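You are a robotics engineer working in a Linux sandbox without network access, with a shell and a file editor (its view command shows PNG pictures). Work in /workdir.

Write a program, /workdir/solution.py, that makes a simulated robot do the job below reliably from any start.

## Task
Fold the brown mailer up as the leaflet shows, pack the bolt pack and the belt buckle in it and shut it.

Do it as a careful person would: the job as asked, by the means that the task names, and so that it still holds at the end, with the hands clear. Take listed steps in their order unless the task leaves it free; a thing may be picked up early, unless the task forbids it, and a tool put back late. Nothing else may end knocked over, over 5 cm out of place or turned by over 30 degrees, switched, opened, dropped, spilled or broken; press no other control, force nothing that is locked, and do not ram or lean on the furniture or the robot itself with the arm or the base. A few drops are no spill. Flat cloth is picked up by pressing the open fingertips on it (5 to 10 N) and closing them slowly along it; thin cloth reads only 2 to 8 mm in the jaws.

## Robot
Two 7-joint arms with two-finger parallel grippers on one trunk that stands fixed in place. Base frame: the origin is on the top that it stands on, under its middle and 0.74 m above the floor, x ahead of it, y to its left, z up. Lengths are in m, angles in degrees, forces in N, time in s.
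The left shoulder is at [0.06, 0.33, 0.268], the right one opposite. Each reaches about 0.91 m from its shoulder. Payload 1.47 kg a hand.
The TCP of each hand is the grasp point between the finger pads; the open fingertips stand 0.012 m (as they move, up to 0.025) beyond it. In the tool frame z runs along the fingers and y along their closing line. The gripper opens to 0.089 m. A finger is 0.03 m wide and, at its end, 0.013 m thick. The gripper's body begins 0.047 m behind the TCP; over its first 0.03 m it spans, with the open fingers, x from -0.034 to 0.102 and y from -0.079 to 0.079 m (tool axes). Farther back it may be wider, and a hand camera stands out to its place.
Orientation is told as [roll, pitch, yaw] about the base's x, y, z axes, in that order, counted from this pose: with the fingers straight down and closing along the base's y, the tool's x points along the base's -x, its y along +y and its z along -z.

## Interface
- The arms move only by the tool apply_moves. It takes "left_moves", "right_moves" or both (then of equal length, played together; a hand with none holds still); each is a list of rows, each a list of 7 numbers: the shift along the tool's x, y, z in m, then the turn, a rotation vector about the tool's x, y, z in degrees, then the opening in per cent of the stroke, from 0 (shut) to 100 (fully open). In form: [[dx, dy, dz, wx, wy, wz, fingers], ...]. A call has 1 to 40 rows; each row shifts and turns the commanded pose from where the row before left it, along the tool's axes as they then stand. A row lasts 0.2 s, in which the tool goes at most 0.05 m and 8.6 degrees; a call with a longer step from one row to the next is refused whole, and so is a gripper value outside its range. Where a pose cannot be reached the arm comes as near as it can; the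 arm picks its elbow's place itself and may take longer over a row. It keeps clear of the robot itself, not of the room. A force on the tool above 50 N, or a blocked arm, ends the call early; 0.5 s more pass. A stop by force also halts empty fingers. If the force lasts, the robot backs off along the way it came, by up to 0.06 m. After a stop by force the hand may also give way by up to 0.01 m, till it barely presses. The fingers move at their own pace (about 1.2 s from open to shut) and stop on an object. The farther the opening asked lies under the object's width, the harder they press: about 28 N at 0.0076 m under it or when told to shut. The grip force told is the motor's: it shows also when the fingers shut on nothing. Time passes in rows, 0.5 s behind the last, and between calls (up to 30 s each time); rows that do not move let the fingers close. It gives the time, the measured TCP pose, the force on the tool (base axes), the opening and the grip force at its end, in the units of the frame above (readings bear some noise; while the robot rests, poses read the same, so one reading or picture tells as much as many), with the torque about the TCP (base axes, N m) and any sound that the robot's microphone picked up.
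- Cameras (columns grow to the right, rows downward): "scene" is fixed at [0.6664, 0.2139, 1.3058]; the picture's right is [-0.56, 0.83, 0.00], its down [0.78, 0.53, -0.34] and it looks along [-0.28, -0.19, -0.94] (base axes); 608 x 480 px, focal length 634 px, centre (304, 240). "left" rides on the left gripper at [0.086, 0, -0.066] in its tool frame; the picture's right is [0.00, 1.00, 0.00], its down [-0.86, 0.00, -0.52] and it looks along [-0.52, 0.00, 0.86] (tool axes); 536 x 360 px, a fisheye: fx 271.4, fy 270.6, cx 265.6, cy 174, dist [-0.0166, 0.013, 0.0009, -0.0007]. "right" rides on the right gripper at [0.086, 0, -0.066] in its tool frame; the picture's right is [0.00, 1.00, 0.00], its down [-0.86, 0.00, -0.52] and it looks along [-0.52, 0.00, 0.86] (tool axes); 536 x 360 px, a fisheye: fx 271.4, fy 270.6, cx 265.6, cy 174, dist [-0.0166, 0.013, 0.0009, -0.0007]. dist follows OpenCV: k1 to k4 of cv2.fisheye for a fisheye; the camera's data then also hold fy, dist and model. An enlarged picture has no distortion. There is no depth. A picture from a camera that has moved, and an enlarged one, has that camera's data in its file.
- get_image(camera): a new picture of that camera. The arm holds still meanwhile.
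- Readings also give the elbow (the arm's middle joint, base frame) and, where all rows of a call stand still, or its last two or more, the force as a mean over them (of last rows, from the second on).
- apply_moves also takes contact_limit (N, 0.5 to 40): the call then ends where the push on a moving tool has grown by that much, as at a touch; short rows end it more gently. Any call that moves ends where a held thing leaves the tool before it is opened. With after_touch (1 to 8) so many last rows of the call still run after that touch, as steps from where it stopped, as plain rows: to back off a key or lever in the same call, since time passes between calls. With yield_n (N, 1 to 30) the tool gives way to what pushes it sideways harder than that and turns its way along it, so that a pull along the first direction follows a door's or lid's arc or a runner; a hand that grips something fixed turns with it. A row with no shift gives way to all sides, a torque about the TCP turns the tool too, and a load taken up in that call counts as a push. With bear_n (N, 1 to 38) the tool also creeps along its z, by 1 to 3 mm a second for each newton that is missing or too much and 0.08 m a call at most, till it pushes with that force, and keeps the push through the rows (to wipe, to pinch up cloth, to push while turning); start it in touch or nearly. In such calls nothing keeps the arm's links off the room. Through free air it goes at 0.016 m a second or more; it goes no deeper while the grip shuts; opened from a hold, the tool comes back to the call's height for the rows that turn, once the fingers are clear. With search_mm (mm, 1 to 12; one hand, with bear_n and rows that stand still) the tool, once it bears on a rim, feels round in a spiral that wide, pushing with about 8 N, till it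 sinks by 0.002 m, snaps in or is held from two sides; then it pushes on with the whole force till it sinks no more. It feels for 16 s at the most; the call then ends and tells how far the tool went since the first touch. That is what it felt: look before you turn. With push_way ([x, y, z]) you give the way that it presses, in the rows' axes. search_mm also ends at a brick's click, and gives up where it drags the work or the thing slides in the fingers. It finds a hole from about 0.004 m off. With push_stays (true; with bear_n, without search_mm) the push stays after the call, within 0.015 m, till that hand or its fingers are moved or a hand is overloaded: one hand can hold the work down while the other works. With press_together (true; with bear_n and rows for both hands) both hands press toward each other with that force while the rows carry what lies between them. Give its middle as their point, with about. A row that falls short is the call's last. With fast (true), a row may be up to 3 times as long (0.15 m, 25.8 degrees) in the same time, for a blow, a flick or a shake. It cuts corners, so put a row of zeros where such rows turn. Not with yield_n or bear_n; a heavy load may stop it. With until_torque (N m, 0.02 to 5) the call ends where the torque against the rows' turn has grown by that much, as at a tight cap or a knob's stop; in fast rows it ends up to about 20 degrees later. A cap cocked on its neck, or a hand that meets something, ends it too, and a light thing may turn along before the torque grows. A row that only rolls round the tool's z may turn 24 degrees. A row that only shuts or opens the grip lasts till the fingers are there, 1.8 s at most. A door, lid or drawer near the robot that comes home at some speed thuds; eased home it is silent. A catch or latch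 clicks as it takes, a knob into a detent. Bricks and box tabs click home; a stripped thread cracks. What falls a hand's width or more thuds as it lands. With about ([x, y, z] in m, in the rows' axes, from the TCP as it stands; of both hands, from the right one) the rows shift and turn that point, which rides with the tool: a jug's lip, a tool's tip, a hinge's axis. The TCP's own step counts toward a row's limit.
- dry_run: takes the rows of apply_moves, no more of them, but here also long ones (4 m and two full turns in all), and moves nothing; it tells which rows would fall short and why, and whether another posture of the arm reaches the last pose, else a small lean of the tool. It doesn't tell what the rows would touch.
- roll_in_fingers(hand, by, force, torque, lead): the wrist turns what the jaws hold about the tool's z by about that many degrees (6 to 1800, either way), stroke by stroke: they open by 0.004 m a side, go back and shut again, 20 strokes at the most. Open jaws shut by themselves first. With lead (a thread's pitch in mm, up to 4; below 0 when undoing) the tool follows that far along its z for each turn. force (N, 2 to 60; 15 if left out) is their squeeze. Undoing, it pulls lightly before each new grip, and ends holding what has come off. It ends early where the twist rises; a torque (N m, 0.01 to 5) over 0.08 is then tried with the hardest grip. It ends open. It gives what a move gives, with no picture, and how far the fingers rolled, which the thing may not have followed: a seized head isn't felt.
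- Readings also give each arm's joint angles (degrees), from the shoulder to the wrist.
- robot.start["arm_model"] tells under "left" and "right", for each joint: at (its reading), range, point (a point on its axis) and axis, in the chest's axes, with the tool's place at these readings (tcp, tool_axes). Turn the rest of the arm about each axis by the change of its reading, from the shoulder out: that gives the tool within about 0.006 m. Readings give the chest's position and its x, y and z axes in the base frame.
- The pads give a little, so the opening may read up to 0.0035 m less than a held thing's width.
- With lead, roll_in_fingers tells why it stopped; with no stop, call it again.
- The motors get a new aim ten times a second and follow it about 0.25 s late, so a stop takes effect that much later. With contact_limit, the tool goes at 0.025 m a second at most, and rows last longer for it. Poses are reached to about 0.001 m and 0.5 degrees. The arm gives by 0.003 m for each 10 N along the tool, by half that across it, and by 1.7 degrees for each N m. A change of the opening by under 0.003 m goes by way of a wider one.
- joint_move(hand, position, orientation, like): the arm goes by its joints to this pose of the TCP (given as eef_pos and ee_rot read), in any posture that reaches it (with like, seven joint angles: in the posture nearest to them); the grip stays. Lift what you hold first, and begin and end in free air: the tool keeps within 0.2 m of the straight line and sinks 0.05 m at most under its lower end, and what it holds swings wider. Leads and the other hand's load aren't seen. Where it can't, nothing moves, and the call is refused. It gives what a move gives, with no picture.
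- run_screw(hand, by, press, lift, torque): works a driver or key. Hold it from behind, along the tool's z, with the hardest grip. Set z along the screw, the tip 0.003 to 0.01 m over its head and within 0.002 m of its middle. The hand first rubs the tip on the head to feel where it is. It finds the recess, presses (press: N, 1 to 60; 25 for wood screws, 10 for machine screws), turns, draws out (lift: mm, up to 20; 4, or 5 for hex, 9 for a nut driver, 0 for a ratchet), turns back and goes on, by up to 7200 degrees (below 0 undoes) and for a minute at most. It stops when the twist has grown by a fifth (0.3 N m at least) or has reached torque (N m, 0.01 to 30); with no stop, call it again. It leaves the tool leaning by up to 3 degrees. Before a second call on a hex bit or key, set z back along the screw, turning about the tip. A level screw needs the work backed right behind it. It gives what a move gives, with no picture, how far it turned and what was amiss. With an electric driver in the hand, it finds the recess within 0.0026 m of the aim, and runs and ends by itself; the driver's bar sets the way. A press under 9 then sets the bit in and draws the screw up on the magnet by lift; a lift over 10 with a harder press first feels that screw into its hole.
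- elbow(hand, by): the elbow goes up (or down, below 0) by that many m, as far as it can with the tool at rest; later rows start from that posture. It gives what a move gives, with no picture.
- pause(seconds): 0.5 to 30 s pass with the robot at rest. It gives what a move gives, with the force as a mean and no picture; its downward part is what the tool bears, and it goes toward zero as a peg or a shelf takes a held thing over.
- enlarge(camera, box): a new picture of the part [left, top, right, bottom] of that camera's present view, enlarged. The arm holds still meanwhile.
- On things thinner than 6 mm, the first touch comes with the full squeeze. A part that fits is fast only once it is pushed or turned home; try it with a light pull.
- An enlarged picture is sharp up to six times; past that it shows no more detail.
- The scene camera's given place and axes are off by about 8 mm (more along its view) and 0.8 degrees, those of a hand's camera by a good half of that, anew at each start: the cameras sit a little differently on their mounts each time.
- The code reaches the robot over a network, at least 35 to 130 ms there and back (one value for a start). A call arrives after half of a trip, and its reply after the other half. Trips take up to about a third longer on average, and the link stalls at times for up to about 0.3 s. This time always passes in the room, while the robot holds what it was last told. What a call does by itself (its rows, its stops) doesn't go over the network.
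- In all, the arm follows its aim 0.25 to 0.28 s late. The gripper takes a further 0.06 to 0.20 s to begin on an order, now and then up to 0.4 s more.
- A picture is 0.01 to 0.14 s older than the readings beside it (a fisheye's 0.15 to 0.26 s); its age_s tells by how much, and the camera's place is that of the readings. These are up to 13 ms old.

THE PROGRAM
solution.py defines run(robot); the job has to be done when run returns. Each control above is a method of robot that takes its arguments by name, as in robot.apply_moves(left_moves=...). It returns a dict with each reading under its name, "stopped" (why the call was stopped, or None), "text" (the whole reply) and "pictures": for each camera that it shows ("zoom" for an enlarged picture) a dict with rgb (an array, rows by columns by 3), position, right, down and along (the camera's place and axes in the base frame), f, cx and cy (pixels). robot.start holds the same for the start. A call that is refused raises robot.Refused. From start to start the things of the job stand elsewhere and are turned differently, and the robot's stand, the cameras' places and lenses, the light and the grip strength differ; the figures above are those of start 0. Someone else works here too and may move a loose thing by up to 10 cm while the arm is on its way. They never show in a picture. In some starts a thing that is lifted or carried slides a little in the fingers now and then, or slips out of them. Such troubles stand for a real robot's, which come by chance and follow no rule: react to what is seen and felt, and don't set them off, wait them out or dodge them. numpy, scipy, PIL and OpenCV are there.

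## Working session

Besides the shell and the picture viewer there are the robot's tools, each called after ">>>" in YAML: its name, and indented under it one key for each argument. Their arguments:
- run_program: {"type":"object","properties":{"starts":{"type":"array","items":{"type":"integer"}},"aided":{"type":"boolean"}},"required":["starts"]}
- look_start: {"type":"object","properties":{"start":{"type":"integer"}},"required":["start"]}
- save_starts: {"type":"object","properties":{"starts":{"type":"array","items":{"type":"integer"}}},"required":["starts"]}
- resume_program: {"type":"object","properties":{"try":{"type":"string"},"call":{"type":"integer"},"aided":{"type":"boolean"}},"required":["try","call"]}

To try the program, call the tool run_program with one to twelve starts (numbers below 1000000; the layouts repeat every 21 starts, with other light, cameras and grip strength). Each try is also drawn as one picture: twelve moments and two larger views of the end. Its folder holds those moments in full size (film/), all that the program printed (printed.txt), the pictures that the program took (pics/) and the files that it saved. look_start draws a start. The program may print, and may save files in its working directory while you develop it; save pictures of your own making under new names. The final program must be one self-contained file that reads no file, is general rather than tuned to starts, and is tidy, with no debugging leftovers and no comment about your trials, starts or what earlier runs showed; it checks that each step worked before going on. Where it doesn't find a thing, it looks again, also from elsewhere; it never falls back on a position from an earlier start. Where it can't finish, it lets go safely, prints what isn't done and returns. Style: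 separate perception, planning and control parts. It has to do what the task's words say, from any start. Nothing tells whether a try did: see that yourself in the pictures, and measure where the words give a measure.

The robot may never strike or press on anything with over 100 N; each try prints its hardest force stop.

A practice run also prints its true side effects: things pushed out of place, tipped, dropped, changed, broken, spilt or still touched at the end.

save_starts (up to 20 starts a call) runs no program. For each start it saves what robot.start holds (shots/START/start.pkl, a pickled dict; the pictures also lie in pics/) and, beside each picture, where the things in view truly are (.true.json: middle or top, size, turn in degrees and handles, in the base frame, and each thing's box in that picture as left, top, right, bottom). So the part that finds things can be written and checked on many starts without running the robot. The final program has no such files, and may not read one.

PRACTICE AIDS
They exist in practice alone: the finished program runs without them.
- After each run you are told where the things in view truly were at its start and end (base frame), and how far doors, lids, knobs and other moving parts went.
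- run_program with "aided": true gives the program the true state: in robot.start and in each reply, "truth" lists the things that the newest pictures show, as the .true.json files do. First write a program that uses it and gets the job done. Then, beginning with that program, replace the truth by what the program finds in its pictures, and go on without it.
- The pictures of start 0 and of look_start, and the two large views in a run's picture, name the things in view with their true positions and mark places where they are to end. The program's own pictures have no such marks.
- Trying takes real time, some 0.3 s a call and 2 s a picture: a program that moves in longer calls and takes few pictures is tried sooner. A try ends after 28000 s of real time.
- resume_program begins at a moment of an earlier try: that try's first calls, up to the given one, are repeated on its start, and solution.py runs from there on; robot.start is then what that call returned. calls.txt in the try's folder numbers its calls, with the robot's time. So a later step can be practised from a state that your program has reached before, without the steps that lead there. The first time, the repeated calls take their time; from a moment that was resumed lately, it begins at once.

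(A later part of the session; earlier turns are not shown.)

```bash
cd /workdir; ls; ls src dev | head -150; wc -l src/*
```

```text
dev
pics
runs
shots
solution.py
src
start0
dev:
carve.py
dbg.py
e0.py
e1.py
e10.py
e11.py
e12.py
e13.py
e14.py
e15.py
e16.py
e17.py
e18.py
e19.py
e2.py
e20.py
e21.py
e3.py
e4.py
e5.py
e6.py
e7.py
e8.py
e9.py
edge.py
fake.py
flt.py
hook.py
kin.py
last.sh
lg.sh
lib.py
map.py
mk.sh
mont.py
off.py
old_strokes.py
pk.py
plan.py
rect.py
res.py
routes
s1.py
s2.py
s3.py
s4.py
s5.py
s6.py
s7.py
s8.py
solution_063.py
src_v1
src_v2
src_v3
src_v4
src_v5
src_v6
src_v7
states.json
states.py
sub.py
t1.py
t10.py
t11.py
t12.py
t13.py
t14.py
t15.py
t16.py
t17.py
t18.py
t19.py
t2.py
t20.py
t21.py
t22.py
t23.py
t24.py
t25.py
t26.py
t27.py
t28.py
t29.py
t3.py
t30.py
t31.py
t32.py
t33.py
t34.py
t35.py
t36.py
t37.py
t38.py
t39.py
t4.py
t40.py
t41.py
t42.py
t43.py
t44.py
t45.py
t46.py
t47.py
t48.py
t49.py
t5.py
t50.py
t51.py
t6.py
t60.py
t61.py
t62.py
t63.py
t64.py
t65.py
t7.py
t70.py
t71.py
t72.py
t73.py
t74.py
t75.py
t76.py
t8.py
t80.py
t81.py
t82.py
t83.py
t84.py
t85.py
t86.py
t9.py
t90.py
t91.py
t92.py
t93.py
t94.py
viz.py

src:
a_base.py
b_arm.py
c_see.py
d_strokes.py
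e_control.py
f_job.py
  160 src/a_base.py
  260 src/b_arm.py
  343 src/c_see.py
  328 src/d_strokes.py
  242 src/e_control.py
  428 src/f_job.py
 1761 total
```

```bash
cd /workdir; cat src/f_job.py
```

```text
# ====================================================================== the job

class Job:
    """The steps of the job. The left hand holds the mailer and the right hand folds it."""

    def __init__(self, robot):
        self.arms = Arms(robot, Room())
        self.eyes = Eyes(self.arms)
        self.mailer, self.items = Mailer(), [bolt_pack(), belt_buckle()]
        self.shift, self.bulge = 0., (0, 0)
        self.side = 0          # the side of the mailer that faces the right arm, once it is at a work place
        self.clicks_before = {}    # for each side wall that has been begun
        self.hold = None       # while the left hand holds the front wall: its pose for an angle of that wall

    @property
    def room(self):
        return self.arms.room

    @property
    def box(self):
        return self.mailer.frame

    def steps(self):
        """Each step: its name, the folds to look at again before another try, the method and its arguments."""
        pack, buckle = self.items
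        return [('measuring the table', None, self.measure_table),
                ('looking round', None, self.survey),
                ('folding the front wall', None, self.raise_front_wall),
                ('folding the back wall', ['back', 'lid'], self.raise_back_wall),
                ('folding the first ears', [], self.fold_ears, 1),
                ('setting the back wall upright', ['back', 'lid'], self.tilt_lid, True),
                ('locking the first side wall', [], self.roll_wall, 1),
                ('laying the lid back', ['lid'], self.tilt_lid, False),
                ('turning the mailer round', None, self.turn_round, 1),
                ('folding the second ears', [], self.fold_ears, -1),
                ('locking the second side wall', [], self.roll_wall, -1),
                ('folding the tuck flap', ['lid', 'tuck'], self.fold_tuck, -1),
                ('folding the first wing', ['lid', ('wing', -1)], self.fold_wing, -1, False),
                ('turning the mailer back', None, self.turn_round, -1),
                ('packing the bolt pack', [], self.pack, pack, .03),
                ('packing the belt buckle', [], self.pack, buckle, -.031),
                ('folding the second wing', ['lid', ('wing', 1)], self.fold_wing, 1, True),
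                ('shutting the lid', ['lid', 'tuck'], self.shut)]

    # ------------------------------------------------------------------ helpers

    def right(self, stroke, *names, **options):
        for name in names:
            self.arms.move('right', stroke[name], **options)

    def pinch(self, stroke, what):
        """Goes the stroke's approach and shuts the right hand on a single layer of card."""
        self.right(stroke, 'approach')
        self.arms.grip('right', 0)
        self.arms.feel('right', what, .0015, .006)

    def mind(self):
        """Has the arms keep clear of the mailer as it stands now."""
        placed = self.mailer.placements()
        self.room.work = [('tray', self.box.axes, self.box.origin, ((-.145, -.07, -1), (.145, .07, .07)))]
        self.room.work += [('lid', *placed[i], self.mailer.slabs[i].bounds) for i in self.mailer.branch('lid')]

    def look(self, *folds):
        """Sees where the mailer is, and how the named folds stand."""
        self.mind()
        azimuth = self.box.yaw + {1: -20, -1: 200}[self.side] if self.side else -45
        self.eyes.find_mailer(self.mailer, azimuth, folds)
        self.mind()

    def check(self, folds):
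        """`folds` gives the angle that each fold should have now and the least that will do."""
        for key, (angle, _) in folds.items():
            self.mailer[key] = angle
        self.look(*folds)
        for key, (_, least) in folds.items():
            if self.mailer[key] < least:
                raise Trouble(f'the {key if isinstance(key, str) else key[0]} panel stands at {self.mailer[key]:.0f} degrees')

    def take_hold(self, side, **grip):
        """Has the left hand hold the mailer by its front wall, upright, at the work place for this side.

        Where the left hand cannot fetch the mailer, the right hand brings it."""
        goal = work_place(self.room, side, self.shift)
        for _ in range(7):
            by = wrap(goal.yaw - self.box.yaw)
            there = np.linalg.norm(goal.origin - self.box.origin) < (.02 if self.hold else .01) and abs(by) < (7 if self.hold else 4)
            if self.hold and self.hold.keywords == grip and there and self.arms.opening('left') > .0015:
                return
            if self.hold:
                self.let_go()
                self.look('front')
                continue
            frames = [self.box] + ([] if there else slide(self.box, goal, by, (0, 0) if self.side else self.bulge))
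            frames, angle = [frame.mirrored(side) for frame in frames], min(self.mailer['front'], 86)
            self.arms.park('right')
            try:
                arm, stroke = 'left', self.arms.prepare('left', carry_stroke(frames, angle, grip), margin=.005 if there else .012)
            except NoWay:
                self.arms.park('left')
                arm, stroke = 'right', self.arms.prepare('right', carry_stroke(frames, angle, dict(u=.035, lean=0)), either_way=True)
            try:
                self.arms.reach(arm, stroke['approach'])
                self.arms.grip(arm, 0)
                self.arms.feel(arm, 'the front wall', .0015, .006)
                self.arms.move(arm, stroke['carry'], step=.02, carrying=True)
                self.mailer.put(frames[-1])
                self.mailer['front'], self.side = 90, side
                if arm == 'left':
                    self.hold = partial(holder, frames[-1], **grip)
                else:
                    self.arms.move(arm, stroke['leave'], step=.02)
                    self.mailer['front'] = angle
            except Trouble as trouble:
                print(trouble)
                self.arms.withdraw(arm)
                self.arms.park(arm)
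            self.look('front')
        raise Trouble('the mailer does not come to its work place')

    def recover(self):
        """After trouble, sets down what a hand carries and takes the hands out of the work; the holding hand stays."""
        for arm in ('right',) if self.hold else ('right', 'left'):
            hand = self.arms.aim[arm]
            if hand.width == 0 and self.arms.opening(arm) > .035:
                with suppress(Trouble):
                    self.arms.move(arm, [hand.shifted((.025 - hand.p[2]) * UP)], step=.005, contact_limit=4.)
                self.arms.withdraw(arm)
            elif self.room.gaps(arm, self.arms.joints(arm), None).min() < .015:
                self.arms.withdraw(arm)

    def let_go(self):
        if self.hold:
            hold, self.hold = self.hold, None
            self.arms.move('left', [hold(87)])
            self.arms.grip('left', .056)
            self.mailer['front'] = 90 if self.mailer.fixed else 65
            self.arms.move('left', [self.arms.aim['left'].backed(.08)], step=.02)
            self.arms.park('left')

    # ------------------------------------------------------------------ steps

    def measure_table(self):
        """Measures the right camera and the table, which tells where the shelf is. Till then the left arm keeps still."""
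        pictures = list(islice(self.eyes.pictures('right', (.2, .22, 0), [(-90, 45), (-110, 45), (-70, 40), (-90, 32)], .52), 1))
        pictures += self.eyes.calibrate('right', self.mailer)
        self.arms.room = Room(table_edge(pictures, 0, np.arange(-.4, .36, .004)), table_edge(pictures, 1, np.arange(.12, .3, .002)))

    def survey(self):
        """Measures the left camera and finds the things to be packed."""
        self.arms.park('right')
        self.eyes.calibrate('left', self.mailer)
        for item, y in zip(self.items, (-.28, .3)):
            self.eyes.find_item(item, self.box, (.2, y))
        self.arms.park('left')

    def drag(self):
        goal = pinch_place(self.room, self.box)
        for u in (-.125, .125, 0) if abs(wrap(goal.yaw - self.box.yaw)) > 8 else (0, -.125):
            try:
                stroke = self.arms.prepare('right', drag_stroke(self.room, self.box, goal, u), either_way=True, margin=.012)
                break
            except NoWay:
                continue
        else:
            raise NoWay('the right arm does not reach the blank')
        self.right(stroke, 'approach', step=.02)
        if self.arms.move('right', [self.arms.aim['right'].shifted(-.012 * UP)], step=.003, contact_limit=2.):
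            sink = self.arms.aim['right'].p - stroke['drag'][0].p - .002 * UP
            self.arms.move('right', [hand.shifted(sink) for hand in stroke['drag']], step=.008, swing=4)
            self.mailer.put(stroke_end(self.box, stroke['drag']))
        self.arms.move('right', [self.arms.aim['right'].backed(.1)], step=.02)

    def reach_front_wall(self):
        """Draws the blank forward and round till a finger can get under its front wall. Gives the stroke that folds it."""
        for _ in range(10):
            self.look('front')
            angle = self.mailer['front']
            if self.box.to_base(on_front_wall(.06, 0, .036))[0] > self.room.front + .02 or angle > 25:
                try:
                    strokes = [front_wall_stroke(self.box, skew - self.box.yaw, angle) for skew in (42, 50, 58)]
                    return self.arms.prepare('right', *strokes, margin=.02)
                except NoWay:
                    pass
            self.drag()
        raise Trouble('the blank does not follow the fingers')

    def raise_front_wall(self):
        stroke = self.reach_front_wall()
        self.pinch(stroke, 'the front wall')
        self.right(stroke, 'fold', 'ease', 'leave')
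        self.check({'front': (72, 50)})
        self.shift, self.bulge = way_round(self.room, self.box, self.items)

    def raise_back_wall(self):
        self.take_hold(1, lean=4)
        stroke = self.arms.prepare('right', back_wall_stroke(self.box, *self.lid_angles()))
        self.pinch(stroke, 'the wing')
        self.right(stroke, 'lift')
        self.arms.move('left', [self.hold(85), self.hold(80)])
        self.right(stroke, 'fold')
        self.arms.wait(10)
        self.right(stroke, 'ease', 'leave')
        self.arms.move('left', [self.hold(85), self.hold(90)])
        self.mailer['lid'] = -38
        self.check({'back': (84, 70), 'lid': (-38, -90)})

    def fold_ears(self, side):
        self.take_hold(side)
        box = self.box.mirrored(side)
        for out in (-1, 1):
            stroke = self.arms.prepare('right', ear_stroke(box, out))
            self.right(stroke, 'approach', 'fold')
            self.arms.wait(10)
            self.right(stroke, 'leave')
        self.check({('front ear', side): (88, 55), ('back ear', side): (88, 55)})

    def tilt_lid(self, upright):
        """A lid that leans back draws the back wall with it, whose ear then stands too high for the first side wall."""
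        self.take_hold(1)
        stroke = self.arms.prepare('right', lid_tilt_stroke(self.box, *self.lid_angles(), upright))
        self.pinch(stroke, 'the wing')
        self.right(stroke, 'fold')
        self.arms.wait(.5 if upright else 8)
        self.right(stroke, 'ease', 'leave')
        self.check({'back': (84, 78), 'lid': (0, -20)} if upright else {'lid': (-38, -90)})

    def roll_wall(self, side):
        self.take_hold(side)
        stroke = self.arms.prepare('right', side_wall_stroke(self.box.mirrored(side), side in self.clicks_before))
        clicks = self.clicks_before.setdefault(side, self.arms.clicks)
        self.mailer['outer', side], self.mailer['top', side], self.mailer['inner', side] = 55, 60, 40
        self.right(stroke, 'approach', 'lift')
        for _ in range(3):
            self.right(stroke, 'crease', step=.004)
            self.arms.wait(4)
            self.right(stroke, 'ease', 'roll', step=.006)
            if self.arms.opening('right') < .039 and self.arms.force('right')[2] < 9:
                break
            self.arms.move('right', stroke['roll'][::-1] + stroke['ease'][-1:], step=.006)
        else:
            raise Trouble('the side wall does not roll in')
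        self.right(stroke, 'squeeze', step=.002)
        self.arms.feel('right', 'the rolled side wall', .006, .013)
        self.right(stroke, 'draw', step=.002)
        self.right(stroke, 'release')
        firm_presses = 0
        for shift in (0, 0, .002, -.002):
            press, leave = ([hand.shifted(self.box.axes @ (side * shift, 0, 0)) for hand in stroke[name]] for name in ('press', 'leave'))
            self.arms.move('right', press, step=.004)
            firm_presses += self.arms.force('right')[2] > 15
            self.arms.move('right', leave)
            if firm_presses == 2:
                break
        if self.arms.clicks < clicks + 2:
            raise Trouble('the tabs of the side wall have not clicked')
        self.mailer.fix({(name, side): 90 for name in ('outer', 'top', 'inner', 'front ear', 'back ear')} | {'front': 90, 'back': 85})
        self.look()

    def turn_round(self, side):
        """Turns the mailer by a finished side wall, the lid passing outside, till the other side is at hand."""
        self.let_go()
        self.look()
        goal = work_place(self.room, -side, self.shift)
        goal = Frame(max(goal.x, .26), goal.y, goal.yaw)
        frames = slide(self.box, goal, -side * ((side * (self.box.yaw - goal.yaw) + 90) % 360 - 90))
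        stroke = self.arms.prepare('right', turn_stroke(self.box.mirrored(side), frames), either_way=True)
        self.arms.reach('right', stroke['approach'])
        self.arms.grip('right', 0)
        self.arms.feel('right', 'the side wall', .006, .014)
        self.right(stroke, 'carry', step=.02, swing=7, carrying=True)
        self.right(stroke, 'leave')
        self.mailer.put(goal)
        self.side = -side
        self.look()

    def lid_angles(self):
        return self.mailer['back'], self.mailer['back'] + self.mailer['lid']

    def fold_tuck(self, side):
        stroke = self.arms.prepare('right', tuck_stroke(self.box.mirrored(side), *self.lid_angles()))
        self.pinch(stroke, 'the tuck flap')
        self.right(stroke, 'fold')
        self.arms.wait(3)
        self.right(stroke, 'ease', 'leave')
        self.check({'tuck': (62, 40)})

    def fold_wing(self, side, last):
        """Folds a wing of the lid so that it stays. After the last one, the lid is tipped forwards."""
        self.take_hold(side, **(dict(reach=.036) if last else {}))
        box = self.box.mirrored(side)
        if self.mailer['wing', side] < 25:
            stroke = self.arms.prepare('right', wing_bend_stroke(box, *self.lid_angles()))
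            self.pinch(stroke, 'the wing')
            self.right(stroke, 'fold', 'ease', 'leave')
        stroke = self.arms.prepare('right', wing_squeeze_stroke(box, *self.lid_angles(), last))
        self.right(stroke, 'approach', 'sweep', 'squeeze')
        if last:
            self.let_go()
            self.right(stroke, 'lower')
            self.mailer['lid'] = 33
        self.arms.wait(10)
        self.right(stroke, 'leave')
        self.check({'lid': (self.mailer['lid'], -90), ('wing', side): (96, 80)})

    def pack(self, item, u):
        """Lays the item across the mailer's floor at u. One that lies awkwardly is first brought into easy reach."""
        others = [other for other in self.items if other is not item]
        for _ in range(6):
            self.eyes.find_item(item, self.box, item.frame.origin, self.box.origin)
            outline = self.box.from_base(item.rim()[:, 0])
            if (outline.min(0)[:2] > (u - .045, -.058)).all() and (outline.max(0)[:2] < (u + .045, .064)).all():
                return
            for arm, stroke, pick in self.hover(item, self.box.to_base((u, 0, 0)), free_spots(self.room, self.box, item, others)):
                seen = item.frame
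                if not locate_item(item, self.eyes.picture(arm), seen.origin, .03, self.box) or abs(wrap(item.frame.yaw - seen.yaw)) > 12:
                    raise Trouble(f'the {item.name} is no longer where it was')
                if self.arms.gets_through(arm, stroke | pick()):
                    self.carry(item, arm, stroke | pick())
                    break
            else:
                self.shove(item, others)
            self.look()
        raise Trouble(f'the {item.name} does not come to lie in the mailer')

    def hover(self, item, place, spots):
        """Brings a hand over the item in one way after another, each with a stroke to its place or else to a free spot."""
        arms = sorted(OTHER, key=lambda arm: -abs(SHOULDER[arm][1] - item.frame.y))
        plans = [(arm, 0, way, True) for way in (1, -1) for arm in arms]
        plans += [(arm, lean, way, False) for lean in (0, 20, -20, 35, -35, 50, -50) for arm in arms for way in (1, -1)]
        for arm, lean, way, packed in plans:
            pick, at = pick_stroke(item, lean, way), AT_PACKING if packed or item.level else AT_TABLE
            if not any(self.arms.postures(arm, [whole(pick)], None, at, .014)):
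                continue
            goals = [[Frame(*place[:2], self.box.yaw - 90 * way)]] if packed else \
                    [[Frame(*spot, item.frame.yaw + spin) for spin in (0, 60, -60, 120, -120)] for spot in spots]
            for group in goals:
                strokes = [pick | rest for goal in group for rest in place_strokes(item, lean, way, self.box, goal, packed)]
                try:
                    stroke = self.arms.prepare_past(arm, strokes, at, .014)
                except NoWay:
                    continue
                yield arm, stroke, partial(pick_stroke, item, lean, way)
                break

    def shove(self, item, others):
        for strokes in shove_strokes(self.room, self.box, item, others):
            for arm in OTHER:
                try:
                    stroke = self.arms.prepare_past(arm, strokes, AT_TABLE, .006)
                except NoWay:
                    continue
                if self.arms.gets_through(arm, stroke):
                    down, push, leave = (stroke[name][0].p for name in ('down', 'push', 'leave'))
                    self.arms.move(arm, stroke['down'], step=.005, contact_limit=4.)
                    self.arms.move(arm, [self.arms.aim[arm].shifted(push - down)], step=.005, contact_limit=10.)
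                    self.arms.move(arm, [self.arms.aim[arm].shifted(leave - push)])
                    item.values[:2] += .7 * (push - down)[:2]
                    return self.arms.park(arm)
        raise NoWay(f'the {item.name} is out of reach')

    def carry(self, item, arm, stroke):
        """Picks the item up and takes it to the goal. If something is in the way there, it is put back."""
        held = f'the {item.name}', item.size[1] - .007, item.size[1] + .004
        self.arms.move(arm, stroke['approach'], step=.02)
        self.arms.reach(arm, stroke['down'], 8.)
        self.arms.grip(arm, 0)
        self.arms.feel(arm, *held)
        self.arms.move(arm, stroke['lift'] + stroke['carry'], step=.02, swing=7, carrying=True)
        self.arms.feel(arm, *held)
        self.arms.move(arm, stroke['lower'], step=.004, contact_limit=4.)
        if self.arms.aim[arm].p[2] > stroke['lower'][0].p[2] + .02:
            self.arms.move(arm, stroke['carry'][::-1] + stroke['lift'], step=.02, swing=7)
            self.arms.move(arm, [stroke['down'][0].opened(0.)], step=.004, contact_limit=4.)
            self.arms.grip(arm, stroke['down'][0].width)
            self.arms.move(arm, stroke['approach'][::-1])
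            return
        above = (self.arms.aim[arm].p[2] - stroke['lower'][0].p[2]) * UP
        self.arms.move(arm, [hand.shifted(above) for hand in stroke['settle']], step=.003)
        self.arms.grip(arm, stroke['leave'][0].width)
        self.arms.move(arm, stroke['leave'][1:])
        item.put(stroke_end(item.frame, stroke['down'] + stroke['settle']))
        self.arms.park(arm)

    def shut(self):
        stop = self.arms.prepare('left', backstop_stroke(self.box), either_way=True)
        self.arms.move('left', stop['approach'])
        stroke = self.arms.prepare('right', shut_stroke(self.box), either_way=True)
        self.right(stroke, 'approach')
        self.right(stroke, 'lead', 'press', step=.004, swing=3)
        self.right(stroke, 'leave')
        self.right(stroke, 'seat', step=.003)
        self.right(stroke, 'away')
        self.arms.move('left', stop['leave'])
        self.mailer.fix({('wing', 1): 90, ('wing', -1): 90, 'front': 87, 'back': 86})
        self.mailer['lid'] = 92
        self.mind()
        self.arms.park('left')
        self.check({'lid': (92, 86), 'tuck': (87, 62)})
        self.arms.park('right')


def run(robot):
    job = Job(robot)
    steps = job.steps()
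    failures = 0
    while steps and failures < 4:
        name, folds, step, *arguments = steps[0]
        try:
            if failures:
                job.recover()
                if folds is not None:
                    job.look(*folds)
            step(*arguments)
            steps, failures = steps[1:], 0
        except (Trouble, robot.Refused) as trouble:
            print(f'Trouble in {name}: {trouble}')
            failures += 1
    if steps:
        for way_out in (job.recover, job.let_go):
            try:
                way_out()
            except (Trouble, robot.Refused) as trouble:
                print(f'Trouble in letting go: {trouble}')
        print('Not done: ' + ', '.join(name for name, *_ in steps) + '.')
    else:
        print('The mailer is folded, packed and shut.')
```

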